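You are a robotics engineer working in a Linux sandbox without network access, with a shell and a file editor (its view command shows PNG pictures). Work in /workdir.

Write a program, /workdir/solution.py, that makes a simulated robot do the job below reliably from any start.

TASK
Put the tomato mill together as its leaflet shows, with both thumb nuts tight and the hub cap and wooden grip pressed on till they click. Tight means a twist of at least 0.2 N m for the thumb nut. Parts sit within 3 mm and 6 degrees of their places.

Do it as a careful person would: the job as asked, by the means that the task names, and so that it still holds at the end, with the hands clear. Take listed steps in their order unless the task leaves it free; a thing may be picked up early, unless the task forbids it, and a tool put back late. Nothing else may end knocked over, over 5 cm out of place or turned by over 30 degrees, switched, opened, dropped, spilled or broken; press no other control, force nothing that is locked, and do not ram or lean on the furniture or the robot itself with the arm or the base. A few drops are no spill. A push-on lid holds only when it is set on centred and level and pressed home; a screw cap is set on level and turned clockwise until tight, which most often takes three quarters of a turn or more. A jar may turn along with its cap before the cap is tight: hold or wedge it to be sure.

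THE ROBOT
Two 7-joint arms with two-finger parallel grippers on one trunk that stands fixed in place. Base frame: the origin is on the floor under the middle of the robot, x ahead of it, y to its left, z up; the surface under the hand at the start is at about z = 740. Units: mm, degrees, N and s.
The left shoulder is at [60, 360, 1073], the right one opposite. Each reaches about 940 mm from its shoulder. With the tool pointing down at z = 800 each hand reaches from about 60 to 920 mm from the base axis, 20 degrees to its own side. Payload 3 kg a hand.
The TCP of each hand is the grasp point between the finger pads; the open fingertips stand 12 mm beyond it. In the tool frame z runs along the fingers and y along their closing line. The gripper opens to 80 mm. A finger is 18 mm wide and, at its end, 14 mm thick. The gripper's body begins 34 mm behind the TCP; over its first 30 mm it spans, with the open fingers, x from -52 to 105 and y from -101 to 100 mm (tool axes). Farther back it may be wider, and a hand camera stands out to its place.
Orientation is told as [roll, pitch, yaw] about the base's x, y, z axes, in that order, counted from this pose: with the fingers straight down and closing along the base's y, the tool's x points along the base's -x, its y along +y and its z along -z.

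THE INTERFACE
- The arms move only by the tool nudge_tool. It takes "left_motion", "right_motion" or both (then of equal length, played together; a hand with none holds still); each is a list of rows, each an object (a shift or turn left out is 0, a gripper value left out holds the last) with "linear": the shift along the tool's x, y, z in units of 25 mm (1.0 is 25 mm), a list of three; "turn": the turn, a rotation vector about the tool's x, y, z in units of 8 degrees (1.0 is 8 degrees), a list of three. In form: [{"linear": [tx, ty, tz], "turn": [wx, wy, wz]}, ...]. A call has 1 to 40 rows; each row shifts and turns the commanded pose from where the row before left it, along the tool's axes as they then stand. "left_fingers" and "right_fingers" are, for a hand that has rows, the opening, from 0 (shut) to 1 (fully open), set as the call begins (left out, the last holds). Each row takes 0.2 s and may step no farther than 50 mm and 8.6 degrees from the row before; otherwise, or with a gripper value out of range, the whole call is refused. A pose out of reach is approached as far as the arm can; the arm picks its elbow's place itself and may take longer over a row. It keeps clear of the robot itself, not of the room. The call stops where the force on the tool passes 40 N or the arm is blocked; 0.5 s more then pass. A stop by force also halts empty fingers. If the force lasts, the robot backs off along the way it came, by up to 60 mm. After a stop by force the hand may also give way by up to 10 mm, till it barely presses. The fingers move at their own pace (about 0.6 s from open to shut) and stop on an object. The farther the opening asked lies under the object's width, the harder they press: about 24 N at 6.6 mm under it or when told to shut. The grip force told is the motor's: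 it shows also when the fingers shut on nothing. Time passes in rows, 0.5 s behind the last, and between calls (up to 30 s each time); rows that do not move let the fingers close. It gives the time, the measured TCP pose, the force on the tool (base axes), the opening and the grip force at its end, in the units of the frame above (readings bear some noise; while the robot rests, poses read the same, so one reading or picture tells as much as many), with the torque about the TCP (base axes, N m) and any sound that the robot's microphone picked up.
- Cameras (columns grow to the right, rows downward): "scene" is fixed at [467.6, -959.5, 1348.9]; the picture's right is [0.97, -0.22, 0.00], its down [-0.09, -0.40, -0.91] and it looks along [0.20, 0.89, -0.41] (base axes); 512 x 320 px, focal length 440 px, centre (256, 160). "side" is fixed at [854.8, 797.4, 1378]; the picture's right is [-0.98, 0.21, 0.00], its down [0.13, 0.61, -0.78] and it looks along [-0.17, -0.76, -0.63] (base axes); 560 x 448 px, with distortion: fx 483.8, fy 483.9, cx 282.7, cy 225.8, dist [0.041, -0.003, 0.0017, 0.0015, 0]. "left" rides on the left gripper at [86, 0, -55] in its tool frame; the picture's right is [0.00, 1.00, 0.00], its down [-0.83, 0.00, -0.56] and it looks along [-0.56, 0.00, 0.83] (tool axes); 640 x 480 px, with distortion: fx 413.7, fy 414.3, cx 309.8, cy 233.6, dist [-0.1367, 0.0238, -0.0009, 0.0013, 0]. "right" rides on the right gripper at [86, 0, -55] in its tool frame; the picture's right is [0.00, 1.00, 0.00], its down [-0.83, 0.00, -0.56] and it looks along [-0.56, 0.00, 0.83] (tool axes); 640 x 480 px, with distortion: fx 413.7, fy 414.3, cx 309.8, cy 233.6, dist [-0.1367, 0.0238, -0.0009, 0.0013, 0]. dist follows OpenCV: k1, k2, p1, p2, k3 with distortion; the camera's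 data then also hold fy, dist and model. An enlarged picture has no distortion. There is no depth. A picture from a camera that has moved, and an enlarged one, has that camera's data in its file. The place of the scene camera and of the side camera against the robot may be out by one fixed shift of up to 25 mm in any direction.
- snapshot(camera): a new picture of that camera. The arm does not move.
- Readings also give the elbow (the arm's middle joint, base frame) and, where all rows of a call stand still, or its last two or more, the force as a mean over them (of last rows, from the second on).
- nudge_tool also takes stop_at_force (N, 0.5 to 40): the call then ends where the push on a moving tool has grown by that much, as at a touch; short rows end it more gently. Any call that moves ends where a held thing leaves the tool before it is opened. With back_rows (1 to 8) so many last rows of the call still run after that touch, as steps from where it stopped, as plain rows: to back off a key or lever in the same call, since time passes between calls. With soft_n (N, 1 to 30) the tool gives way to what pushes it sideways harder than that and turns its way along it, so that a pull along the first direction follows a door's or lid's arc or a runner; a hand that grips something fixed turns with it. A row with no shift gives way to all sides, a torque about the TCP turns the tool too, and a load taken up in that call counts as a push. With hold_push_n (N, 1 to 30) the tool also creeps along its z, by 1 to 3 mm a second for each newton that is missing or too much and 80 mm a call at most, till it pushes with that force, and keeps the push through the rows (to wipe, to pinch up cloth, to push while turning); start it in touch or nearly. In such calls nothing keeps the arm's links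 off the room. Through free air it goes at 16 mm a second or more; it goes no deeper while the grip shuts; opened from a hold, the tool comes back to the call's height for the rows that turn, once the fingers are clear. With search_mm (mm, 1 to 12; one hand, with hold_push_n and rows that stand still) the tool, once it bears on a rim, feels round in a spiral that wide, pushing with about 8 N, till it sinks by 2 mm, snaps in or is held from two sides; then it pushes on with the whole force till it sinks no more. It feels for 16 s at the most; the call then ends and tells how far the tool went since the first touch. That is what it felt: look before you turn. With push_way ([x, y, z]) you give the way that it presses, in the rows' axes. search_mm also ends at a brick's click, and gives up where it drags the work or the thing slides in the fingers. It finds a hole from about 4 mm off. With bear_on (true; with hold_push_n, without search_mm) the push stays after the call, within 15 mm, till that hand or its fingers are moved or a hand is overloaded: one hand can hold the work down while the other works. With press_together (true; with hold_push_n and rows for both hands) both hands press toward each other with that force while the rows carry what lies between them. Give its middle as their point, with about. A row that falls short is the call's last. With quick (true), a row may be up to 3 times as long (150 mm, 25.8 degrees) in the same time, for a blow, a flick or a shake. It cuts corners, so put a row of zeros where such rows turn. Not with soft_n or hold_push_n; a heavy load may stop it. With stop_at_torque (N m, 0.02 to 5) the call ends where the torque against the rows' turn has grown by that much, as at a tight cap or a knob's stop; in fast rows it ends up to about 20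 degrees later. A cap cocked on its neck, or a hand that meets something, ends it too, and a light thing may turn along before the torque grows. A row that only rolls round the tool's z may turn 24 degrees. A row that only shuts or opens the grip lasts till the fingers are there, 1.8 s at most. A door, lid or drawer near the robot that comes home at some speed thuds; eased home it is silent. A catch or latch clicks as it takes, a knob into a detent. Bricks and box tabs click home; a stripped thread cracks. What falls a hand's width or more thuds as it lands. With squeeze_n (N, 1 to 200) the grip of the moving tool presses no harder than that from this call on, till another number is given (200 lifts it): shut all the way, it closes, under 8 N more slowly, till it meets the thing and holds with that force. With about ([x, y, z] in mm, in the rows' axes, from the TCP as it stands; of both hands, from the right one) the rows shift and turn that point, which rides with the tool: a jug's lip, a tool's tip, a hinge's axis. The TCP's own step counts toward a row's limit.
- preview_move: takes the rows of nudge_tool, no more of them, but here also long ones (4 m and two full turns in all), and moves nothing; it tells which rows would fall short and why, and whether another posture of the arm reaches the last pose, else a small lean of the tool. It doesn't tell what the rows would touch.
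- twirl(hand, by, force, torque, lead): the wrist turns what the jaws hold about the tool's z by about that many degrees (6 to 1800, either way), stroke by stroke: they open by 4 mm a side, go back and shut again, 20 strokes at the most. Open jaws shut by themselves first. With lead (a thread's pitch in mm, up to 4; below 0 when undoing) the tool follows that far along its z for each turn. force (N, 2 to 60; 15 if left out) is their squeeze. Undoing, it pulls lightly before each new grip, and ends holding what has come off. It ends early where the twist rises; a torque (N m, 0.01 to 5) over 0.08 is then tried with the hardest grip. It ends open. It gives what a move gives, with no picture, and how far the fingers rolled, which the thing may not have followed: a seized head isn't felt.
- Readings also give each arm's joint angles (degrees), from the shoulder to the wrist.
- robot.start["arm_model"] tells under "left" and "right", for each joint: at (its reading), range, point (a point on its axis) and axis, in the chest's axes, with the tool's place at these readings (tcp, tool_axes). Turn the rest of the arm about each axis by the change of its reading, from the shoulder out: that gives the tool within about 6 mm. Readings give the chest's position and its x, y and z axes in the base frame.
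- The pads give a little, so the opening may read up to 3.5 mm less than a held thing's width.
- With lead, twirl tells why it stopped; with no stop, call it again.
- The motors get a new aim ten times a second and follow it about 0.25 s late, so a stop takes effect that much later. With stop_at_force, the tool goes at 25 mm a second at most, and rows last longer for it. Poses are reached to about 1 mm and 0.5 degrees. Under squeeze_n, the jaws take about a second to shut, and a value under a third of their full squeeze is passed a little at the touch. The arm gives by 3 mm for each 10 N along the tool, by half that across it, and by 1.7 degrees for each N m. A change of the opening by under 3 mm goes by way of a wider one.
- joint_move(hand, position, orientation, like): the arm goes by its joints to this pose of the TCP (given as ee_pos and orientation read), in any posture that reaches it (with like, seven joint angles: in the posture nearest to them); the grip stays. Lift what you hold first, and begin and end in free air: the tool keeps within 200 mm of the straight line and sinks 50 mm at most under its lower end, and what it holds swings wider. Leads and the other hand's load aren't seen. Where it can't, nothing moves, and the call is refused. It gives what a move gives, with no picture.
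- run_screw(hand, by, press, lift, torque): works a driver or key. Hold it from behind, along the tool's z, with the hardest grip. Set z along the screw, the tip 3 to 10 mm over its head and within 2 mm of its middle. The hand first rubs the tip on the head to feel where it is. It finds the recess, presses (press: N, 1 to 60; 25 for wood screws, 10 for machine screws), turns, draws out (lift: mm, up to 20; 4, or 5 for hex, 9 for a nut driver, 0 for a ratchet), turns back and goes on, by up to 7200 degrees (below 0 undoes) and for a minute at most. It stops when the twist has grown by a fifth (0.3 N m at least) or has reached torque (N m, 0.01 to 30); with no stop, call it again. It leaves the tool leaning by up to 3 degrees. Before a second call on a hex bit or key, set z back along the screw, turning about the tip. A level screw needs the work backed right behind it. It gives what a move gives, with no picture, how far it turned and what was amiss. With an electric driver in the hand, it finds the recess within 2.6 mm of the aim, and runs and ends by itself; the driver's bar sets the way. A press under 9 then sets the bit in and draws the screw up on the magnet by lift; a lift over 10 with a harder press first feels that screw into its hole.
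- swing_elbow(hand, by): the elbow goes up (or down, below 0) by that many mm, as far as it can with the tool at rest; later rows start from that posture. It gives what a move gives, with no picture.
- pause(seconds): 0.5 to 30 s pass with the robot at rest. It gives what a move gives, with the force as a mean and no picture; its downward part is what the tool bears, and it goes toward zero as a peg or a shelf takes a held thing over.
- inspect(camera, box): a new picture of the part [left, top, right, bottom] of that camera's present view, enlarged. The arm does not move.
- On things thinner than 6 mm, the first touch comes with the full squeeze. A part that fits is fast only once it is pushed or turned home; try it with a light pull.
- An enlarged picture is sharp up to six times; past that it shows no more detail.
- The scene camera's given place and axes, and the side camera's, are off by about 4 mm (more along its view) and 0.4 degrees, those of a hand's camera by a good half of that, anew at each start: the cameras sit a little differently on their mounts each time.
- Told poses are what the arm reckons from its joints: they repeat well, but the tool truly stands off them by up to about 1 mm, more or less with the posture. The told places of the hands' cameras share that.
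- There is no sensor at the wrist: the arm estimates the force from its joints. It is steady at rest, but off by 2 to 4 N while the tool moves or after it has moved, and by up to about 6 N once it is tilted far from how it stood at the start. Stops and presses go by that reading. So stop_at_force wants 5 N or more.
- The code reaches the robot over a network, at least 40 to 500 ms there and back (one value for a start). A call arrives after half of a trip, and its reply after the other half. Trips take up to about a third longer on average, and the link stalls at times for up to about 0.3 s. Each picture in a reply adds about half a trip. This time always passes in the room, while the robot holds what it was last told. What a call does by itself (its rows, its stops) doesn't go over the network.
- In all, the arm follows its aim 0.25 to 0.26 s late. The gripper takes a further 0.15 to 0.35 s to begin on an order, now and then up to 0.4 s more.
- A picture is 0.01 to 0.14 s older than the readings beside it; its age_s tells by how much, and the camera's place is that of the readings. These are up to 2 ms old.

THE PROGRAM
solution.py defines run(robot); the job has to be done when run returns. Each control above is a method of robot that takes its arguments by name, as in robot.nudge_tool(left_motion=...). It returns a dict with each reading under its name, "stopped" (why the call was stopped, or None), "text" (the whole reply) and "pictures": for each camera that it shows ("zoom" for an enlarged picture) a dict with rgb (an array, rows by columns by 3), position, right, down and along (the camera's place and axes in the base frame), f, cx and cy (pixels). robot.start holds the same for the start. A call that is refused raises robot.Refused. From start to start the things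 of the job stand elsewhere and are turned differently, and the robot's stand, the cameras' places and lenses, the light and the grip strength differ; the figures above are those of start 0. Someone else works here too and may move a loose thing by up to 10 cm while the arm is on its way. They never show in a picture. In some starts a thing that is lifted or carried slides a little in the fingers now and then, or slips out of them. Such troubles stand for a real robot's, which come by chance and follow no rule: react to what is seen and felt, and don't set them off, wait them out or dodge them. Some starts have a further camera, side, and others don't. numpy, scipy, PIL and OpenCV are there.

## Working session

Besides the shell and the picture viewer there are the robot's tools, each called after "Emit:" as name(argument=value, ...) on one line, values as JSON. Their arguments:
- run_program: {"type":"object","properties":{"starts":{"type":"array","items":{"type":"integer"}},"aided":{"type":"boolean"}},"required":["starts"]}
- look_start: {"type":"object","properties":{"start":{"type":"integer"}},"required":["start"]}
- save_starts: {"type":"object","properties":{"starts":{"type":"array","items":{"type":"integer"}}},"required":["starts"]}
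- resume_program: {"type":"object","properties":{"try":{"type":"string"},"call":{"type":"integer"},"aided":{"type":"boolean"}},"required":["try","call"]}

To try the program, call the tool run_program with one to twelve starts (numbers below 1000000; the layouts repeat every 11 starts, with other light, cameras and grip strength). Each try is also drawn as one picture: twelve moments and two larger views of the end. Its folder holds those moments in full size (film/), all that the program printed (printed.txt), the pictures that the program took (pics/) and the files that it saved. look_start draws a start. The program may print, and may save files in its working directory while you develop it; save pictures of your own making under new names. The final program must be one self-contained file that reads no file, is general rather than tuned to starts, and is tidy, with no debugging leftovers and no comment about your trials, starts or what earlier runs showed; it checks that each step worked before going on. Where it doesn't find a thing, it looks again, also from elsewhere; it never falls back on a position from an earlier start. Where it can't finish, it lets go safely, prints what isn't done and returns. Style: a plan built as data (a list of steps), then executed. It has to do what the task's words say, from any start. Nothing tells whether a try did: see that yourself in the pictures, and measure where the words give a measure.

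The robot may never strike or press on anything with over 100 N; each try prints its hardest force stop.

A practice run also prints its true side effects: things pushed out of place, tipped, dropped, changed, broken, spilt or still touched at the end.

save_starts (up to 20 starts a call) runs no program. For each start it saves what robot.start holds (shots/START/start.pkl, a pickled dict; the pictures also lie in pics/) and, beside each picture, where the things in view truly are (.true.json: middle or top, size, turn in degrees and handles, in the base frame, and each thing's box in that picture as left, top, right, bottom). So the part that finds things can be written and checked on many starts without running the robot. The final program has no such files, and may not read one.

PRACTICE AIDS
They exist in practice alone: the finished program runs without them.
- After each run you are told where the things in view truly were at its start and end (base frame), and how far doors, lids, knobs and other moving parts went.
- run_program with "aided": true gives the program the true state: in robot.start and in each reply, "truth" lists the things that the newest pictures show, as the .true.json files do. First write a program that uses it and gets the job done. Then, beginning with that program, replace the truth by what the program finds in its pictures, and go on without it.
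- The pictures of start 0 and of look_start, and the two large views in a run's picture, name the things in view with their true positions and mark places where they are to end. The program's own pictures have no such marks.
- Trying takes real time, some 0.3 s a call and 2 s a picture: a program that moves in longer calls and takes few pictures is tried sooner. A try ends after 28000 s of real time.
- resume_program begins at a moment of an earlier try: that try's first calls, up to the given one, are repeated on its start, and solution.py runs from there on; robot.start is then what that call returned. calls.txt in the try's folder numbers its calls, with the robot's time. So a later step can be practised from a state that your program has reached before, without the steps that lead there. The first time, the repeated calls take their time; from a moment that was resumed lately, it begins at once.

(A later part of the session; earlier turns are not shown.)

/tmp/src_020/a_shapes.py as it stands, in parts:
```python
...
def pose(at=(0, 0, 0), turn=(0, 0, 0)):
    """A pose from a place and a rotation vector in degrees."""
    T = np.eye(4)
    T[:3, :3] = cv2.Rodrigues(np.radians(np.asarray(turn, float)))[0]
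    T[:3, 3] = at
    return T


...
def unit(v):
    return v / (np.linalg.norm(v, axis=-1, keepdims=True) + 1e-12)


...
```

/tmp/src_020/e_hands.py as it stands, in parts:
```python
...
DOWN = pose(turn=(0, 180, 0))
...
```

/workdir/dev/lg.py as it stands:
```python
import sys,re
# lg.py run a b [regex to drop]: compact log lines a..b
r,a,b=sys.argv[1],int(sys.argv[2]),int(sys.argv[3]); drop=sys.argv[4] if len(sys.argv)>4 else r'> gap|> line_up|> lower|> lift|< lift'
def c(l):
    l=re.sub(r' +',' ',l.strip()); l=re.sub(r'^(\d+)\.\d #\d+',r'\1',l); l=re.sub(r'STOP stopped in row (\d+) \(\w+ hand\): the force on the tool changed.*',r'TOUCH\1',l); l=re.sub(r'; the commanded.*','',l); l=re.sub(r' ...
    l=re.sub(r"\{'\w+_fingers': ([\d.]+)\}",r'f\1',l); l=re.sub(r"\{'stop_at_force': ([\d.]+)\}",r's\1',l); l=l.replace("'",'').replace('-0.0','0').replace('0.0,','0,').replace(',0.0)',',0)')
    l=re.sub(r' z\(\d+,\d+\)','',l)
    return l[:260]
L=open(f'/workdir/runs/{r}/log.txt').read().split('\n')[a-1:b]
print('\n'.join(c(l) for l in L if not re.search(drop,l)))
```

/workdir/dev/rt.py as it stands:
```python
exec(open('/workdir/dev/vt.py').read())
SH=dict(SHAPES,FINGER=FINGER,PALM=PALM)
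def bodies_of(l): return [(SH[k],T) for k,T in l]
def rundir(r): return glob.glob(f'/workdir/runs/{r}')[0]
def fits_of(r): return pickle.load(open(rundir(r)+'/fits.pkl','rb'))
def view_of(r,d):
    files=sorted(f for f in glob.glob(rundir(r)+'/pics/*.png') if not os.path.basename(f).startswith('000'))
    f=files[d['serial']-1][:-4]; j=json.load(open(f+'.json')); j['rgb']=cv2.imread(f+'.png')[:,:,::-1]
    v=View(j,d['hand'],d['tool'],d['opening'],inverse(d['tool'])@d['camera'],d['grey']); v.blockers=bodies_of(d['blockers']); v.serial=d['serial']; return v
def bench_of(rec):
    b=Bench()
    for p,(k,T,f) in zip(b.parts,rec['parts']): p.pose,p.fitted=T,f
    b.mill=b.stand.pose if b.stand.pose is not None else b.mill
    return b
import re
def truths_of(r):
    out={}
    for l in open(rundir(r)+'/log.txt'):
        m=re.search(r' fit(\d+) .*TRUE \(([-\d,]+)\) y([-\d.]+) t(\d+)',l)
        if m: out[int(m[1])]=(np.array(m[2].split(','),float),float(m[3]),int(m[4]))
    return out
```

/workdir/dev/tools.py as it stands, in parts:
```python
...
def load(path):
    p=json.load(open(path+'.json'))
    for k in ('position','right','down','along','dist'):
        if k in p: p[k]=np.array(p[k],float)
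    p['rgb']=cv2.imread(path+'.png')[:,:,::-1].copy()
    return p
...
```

```bash
cd /workdir; python3 - <<'EOF'
import pickle,numpy as np
s=pickle.load(open('shots/0/start.pkl','rb'))
for h in('left','right'):
    m=s['arm_model'][h]
    for k in m: print(h,k,np.round(np.array(m[k],float),2).tolist())
import cv2
a=cv2.imread('shots/0/pics/000_side.png'); b=cv2.imread('shots/0/pics/000_scene.png')
a=cv2.resize(a,None,fx=1.5,fy=1.5,interpolation=cv2.INTER_CUBIC); b=cv2.resize(b,(a.shape[1],int(320*a.shape[1]/512)),interpolation=cv2.INTER_CUBIC)
cv2.imwrite('v/a.png',np.vstack([a,b]))
EOF
```

```text
left at [12.74, -0.36, 5.17, 122.46, 0.06, 57.93, 17.9]
left range [[-164.0, 164.0], [-99.0, 99.0], [-164.0, 164.0], [6.0, 174.0], [-164.0, 164.0], [-33.0, 179.0], [-209.0, 119.0]]
left point [[60.0, 360.0, 0.0], [60.0, 360.0, 0.0], [58.1, 360.4, 316.0], [136.6, 335.1, 316.5], [487.8, 221.6, 182.3], [487.8, 221.6, 182.3], [571.5, 194.6, 75.3]]
left axis [[0.0, 0.0, -1.0], [0.22, 0.98, 0.0], [0.01, -0.0, -1.0], [0.31, 0.95, 0.0], [-0.81, 0.26, 0.53], [0.31, 0.95, -0.0], [0.0, 0.0, 1.0]]
left slides [0.0, 0.0, 0.0, 0.0, 0.0, 0.0, 0.0]
left tcp [571.4, 194.6, -24.7]
left tool_axes [[-1.0, -0.0, 0.0], [-0.0, 1.0, -0.0], [-0.0, -0.0, -1.0]]
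right at [13.7, -1.33, 5.9, 125.83, 0.16, 55.51, 19.53]
right range [[-164.0, 164.0], [-99.0, 99.0], [-164.0, 164.0], [6.0, 174.0], [-164.0, 164.0], [-33.0, 179.0], [-209.0, 119.0]]
right point [[60.0, -360.0, 0.0], [60.0, -360.0, 0.0], [52.9, -361.7, 315.9], [130.6, -334.1, 317.8], [472.8, -212.6, 168.3], [472.8, -212.6, 168.3], [555.8, -183.2, 61.3]]
right axis [[0.0, 0.0, 1.0], [-0.24, 0.97, 0.0], [-0.02, -0.01, 1.0], [-0.34, 0.94, -0.0], [0.78, 0.28, -0.57], [-0.33, 0.94, 0.0], [-0.0, -0.0, -1.0]]
right slides [0.0, 0.0, 0.0, 0.0, 0.0, 0.0, 0.0]
right tcp [555.8, -183.2, -38.7]
right tool_axes [[-1.0, 0.0, 0.0], [0.0, 1.0, -0.0], [-0.0, -0.0, -1.0]]
```

View /workdir/v/a.png

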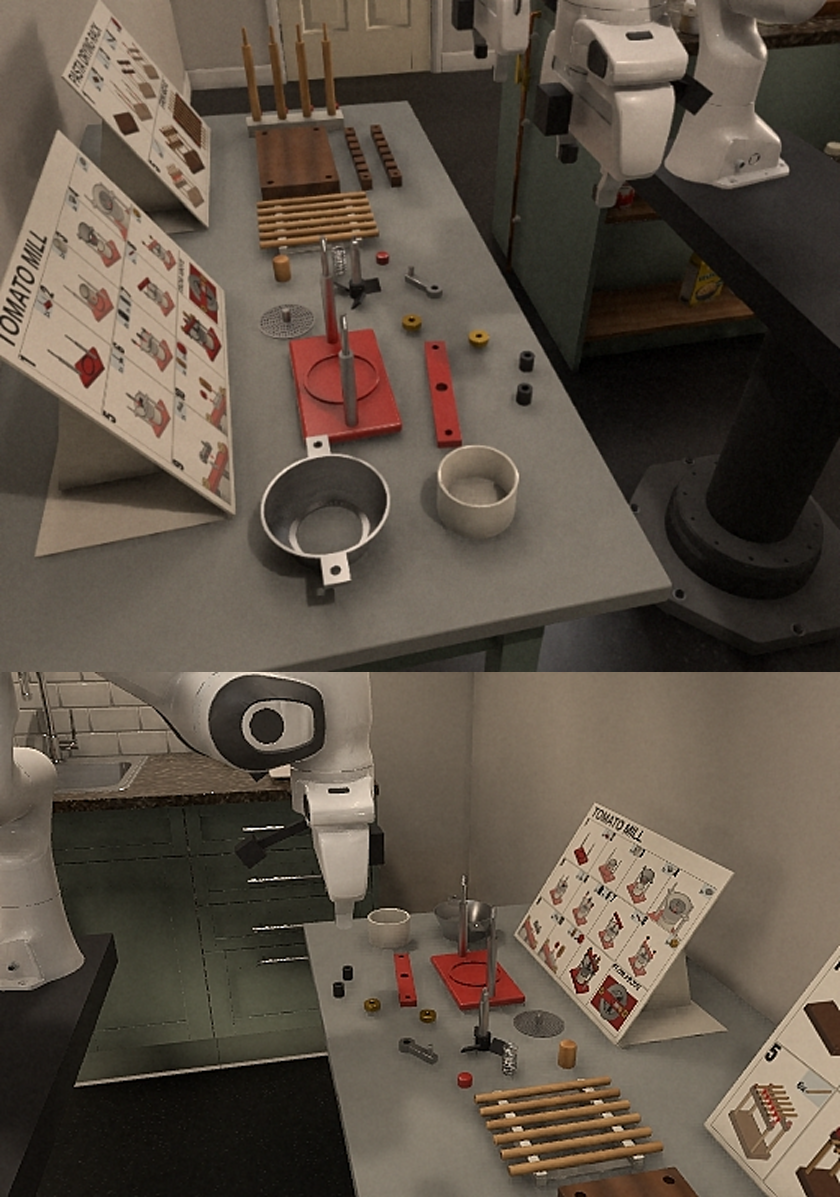

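```bash
cd /workdir; grep -n -E "blocked|TROUBLE|set_down|pick |refit look_close +spindle" runs/020_start11/log.txt | sed -E "s/ +/ /g; s/'//g" | cut -c1-250 | head -24
```

```text
10: 12.4 #10 > pick bridge left
27: 50.6 #21 > set_down left 
55: 84.9 #41 > pick cup left
119: 117.3 #65 > pick bowl left
238: 206.4 #119 TROUBLE the bowl doesnt go home
243: 212.3 #121 > set_down left 
264: 237.7 #137 > pick bowl left
357: 291.5 #179 > pick spindle right
363: 320.7 #185 fit214 refit look_close spindle [r51] e0.59 c0.96 s0.89 d (-0.1,0.0,0.0) (-0.0,-0.0,-1.2) mid (769.3,-84.9,791.0) y36.1 t0.0 TRUE (768,-77,791) y-83.0 t0 z(740,842)
372: 327.5 #191 > set_down right 
380: 337.5 #197 > pick grip right
395: 355.1 #208 > set_down right 
403: 367.4 #217 > pick sieve right
410: 383.6 #225 . r 4 {stop_at_force: 9} (875.9,-37.1,778.7) (0.4,38.8,-149.6) F (0.8,-0.4,1.3) w 25.3 STOP stopped in row 4 (right hand): the arm was blocked (hand on something outside); the commanded pose is now the 
412: 384.7 #226 TROUBLE the right hand didnt get where it was sent (out of reach)
424: 404.7 #240 > pick sieve right
430: 425.5 #247 . r 4 {stop_at_force: 9} (871.1,-42.8,789.7) (0.1,39.3,-150.2) F (2.1,-0.2,1.2) w 25.1 STOP stopped in row 3 (right hand): the arm was blocked (forearm on something outside); the commanded pose is now t 
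432: 426.5 #248 TROUBLE the fingers met something on their way to the sieve
445: 447.6 #262 > pick sieve right
450: 468.9 #268 . r 3 {stop_at_force: 9} (869.0,-44.7,794.4) (0.1,39.1,-150.1) F (0.0,-0.1,0.2) w 24.5 STOP stopped in row 3 (right hand): the arm was blocked (forearm on something outside); the commanded pose is now t 
452: 469.9 #269 TROUBLE the fingers met something on their way to the sieve
472: 490.7 #288 TROUBLE neither hand can get at the sieve
491: 508.9 #306 TROUBLE neither hand can get at the sieve
```

```bash
cd /workdir; export OMP_NUM_THREADS=1 OPENBLAS_NUM_THREADS=1; python3 dev/lg.py 020_start11 372 432 | cut -c1-200 | grep -E "^[0-9]+ \. r|spindle|grip"; cat > /tmp/t.py <<'EOF'
exec(open('/workdir/dev/rt.py').read())
F=fits_of('020_start11')
for f in F:
    if f['who']=='search' and 380<f['t']<470: print(f['t'],[(k,T[:3,3].round().tolist()) for k,T,_ in f['parts'] if T is not None and k in('spindle','grip','sieve','stand','spring')])
sh=np.array([60,-360,1073.])
for p,o in(((875.9,-37.1,778.7),(0.4,38.8,-149.6)),((871.1,-42.8,789.7),(0.1,39.3,-150.2)),((869,-44.7,794.4),(.1,39.1,-150.1))):
    T=pose(p); T[:3,:3]=Rotation.from_euler('xyz',o,degrees=True).as_matrix(); T=T@DOWN
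    w=T[:3,3]-210*T[:3,2]-sh; i=-unit(w-(w@T[:3,2])*T[:3,2]); W=sh+w+88*i; print(W.round(),i.round(2),np.cross(T[:3,2],i).round(2))
EOF
python3 /tmp/t.py
```

```text
330 . r 8 (670.7,-128.4,856.6) (-0.1,-0.1,92.0) F (0.2,0.3,-0.3) w 13.5
331 . r 2 (671.5,-129.5,826.4) (0,-0.1,92.4) F (0.9,0.2,1.1) w 13.5
333 . r 9 s6 (671.7,-128.8,813.7) (0,-0.1,92.4) F (0.2,-0.3,-0.4) w 13.5 TOUCH9
334 . r 1 s20 (671.0,-129.6,814.4) (0,-0.1,92.4) F (-0.3,0.2,-0.3) w 13.5
335 . r 2 f0.35 (671.0,-129.6,814.6) (0,-0.1,92.4) F (-1.0,0.5,0.5) w 28.5
337 . r 5 (671.2,-129.9,859.1) (0,-0.1,92.4) F (0.2,-1.5,-0.2) w 28.5
337 > pick grip right
342 . r 3 (671.5,-129.5,954.6) (0,-0.1,92.4) F (-0.2,0.4,0.6) w 28.5
346 . r 14 f0.47 (863.6,-146.8,954.8) (0.2,26.0,165.1) F (-0.7,0.7,1.0) w 37.4
348 . r 4 (864.9,-147.2,817.1) (0.1,26.2,164.9) F (-0.1,0.6,0.9) w 37.4
348 fit222 refit look_close grip [r54] e0.65 c0.65 s0.88 d (0.9,0.6,-0.2) (0,0,0) mid (876.4,-149.7,757.8) y0.0 t0.0 TRUE (876,-149,758) y-91.0 t0
349 . r 3 (865.0,-146.5,797.0) (0.1,26.1,164.9) F (0.2,1.0,1.1) w 37.4
350 . r 2 s9 (865.4,-146.6,789.7) (-0.2,25.7,165.3) F (0.1,0.4,0.4) w 37.4
352 . r 4 s9 (872.6,-148.4,773.5) (-0.2,25.7,165.2) F (0.3,1.4,1.6) w 37.4
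353 . r 3 f0.0 (872.6,-148.3,773.4) (-0.2,25.7,165.3) F (0.1,0.7,1.6) w 23.4
355 . r 4 s14 (872.5,-148.6,786.4) (-0.2,25.7,165.3) F (-0.6,0.5,0.8) w 23.4
355 fit223 see_held grip [r55] e0.69 c0.69 s0.86 d (-0.4,0.1,0.5) (-0.2,-1.0,0) mid (875.1,-149.2,771.7) y0.4 t0.8 TRUE (876,-149,772) y-90.0 t0
355 fit224 see_held grip [r55] e0.81 c0.70 s0.87 d (-1.5,0.4,0.9) (-0.5,-2.0,0) mid (873.7,-148.8,767.1) y0.4 t1.8 TRUE (876,-149,772) y-90.0 t0
359 . r 18 (620.8,0,792.9) (-0.2,25.7,165.3) F (1.0,0.9,1.4) w 23.4
360 . r 1 (620.9,0.2,789.9) (0.1,26.1,164.9) F (-0.5,0.4,1.4) w 23.4
363 . r 10 s6 (621.1,1.0,773.3) (0.1,26.1,164.9) F (-0.3,0,1.9) w 23.4 TOUCH10
364 . r 1 s20 (621.2,1.1,773.3) (0.1,26.1,164.9) F (-0.6,0,1.5) w 23.4
365 . r 2 f0.47 (620.9,1.4,773.3) (-0.1,25.8,164.9) F (-0.8,0.6,0.6) w 38.4
367 . r 5 (613.3,2.4,816.6) (-0.1,25.8,164.9) F (0,-0.3,0.8) w 38.4
375 . r 4 (613.0,2.4,955.0) (-0.1,25.9,165.1) F (0.2,1.5,0.2) w 38.4
377 . r 10 f0.31 (864.0,-45.2,955.5) (-0.3,37.8,-150.0) F (0.1,0.8,0.3) w 25.3
379 . r 4 (864.0,-44.1,805.1) (0.1,38.3,-149.9) F (0.5,0.2,1.7) w 25.3
381 . r 3 (863.7,-45.4,785.4) (0,38.3,-150.0) F (1.3,-0.4,1.8) w 25.3
382 . r 2 s9 (864.2,-45.2,778.0) (0.2,38.0,-149.9) F (0.5,0.5,1.0) w 25.3
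383 . r 4 s9 (875.9,-37.1,778.7) (0.4,38.8,-149.6) F (0.8,-0.4,1.3) w 25.3 STOP r4 the arm was blocked (hand on something outside)
384 . r 2 (866.9,-42.7,794.4) (0.5,38.9,-149.6) F (0.9,0.4,2.9) w 25.3
386 . r 4 (866.3,-43.3,955.7) (0.4,38.9,-149.7) F (0.1,0.7,1.2) w 25.3
393 . r 33 f1.0 (460.1,-340.4,1103.0) (0.2,-0.1,-0.1) F (0.3,0.3,0.3) w 80.0
402 . r 10 f1.0 (639.9,-19.6,1039.9) (-0.4,8.0,-0.2) F (-1.0,-1.5,0.5) w 80.0
404 . r 6 f1.0 (639.8,-188.9,1039.5) (0.2,8.2,0.1) F (-0.2,0.4,1.0) w 80.0
420 . r 33 f0.31 (864.5,-45.8,954.6) (-0.1,38.1,-150.2) F (-0.3,-0.4,1.9) w 25.1
422 . r 4 (864.1,-45.7,805.0) (-0.1,38.1,-150.2) F (0.4,0.2,1.6) w 25.1
423 . r 3 (863.9,-45.5,785.9) (-0.1,38.1,-150.2) F (0.2,0.3,1.6) w 25.1
424 . r 2 s9 (866.2,-44.7,787.2) (0.1,38.7,-150.2) F (1.3,0.3,1.2) w 25.1
425 . r 4 s9 (871.1,-42.8,789.7) (0.1,39.3,-150.2) F (2.1,-0.2,1.2) w 25.1 STOP r3 the arm was blocked (forearm on something outside)
426 . r 2 (861.0,-49.3,801.3) (0.2,39.1,-150.2) F (1.0,-0.4,1.5) w 25.1
[ 693. -117.  889.] [-0.78 -0.16 -0.61] [-0.32  0.94  0.15]
[ 687. -122.  898.] [-0.77 -0.15 -0.61] [-0.31  0.94  0.16]
[ 686. -124.  904.] [-0.78 -0.15 -0.61] [-0.31  0.94  0.16]
```

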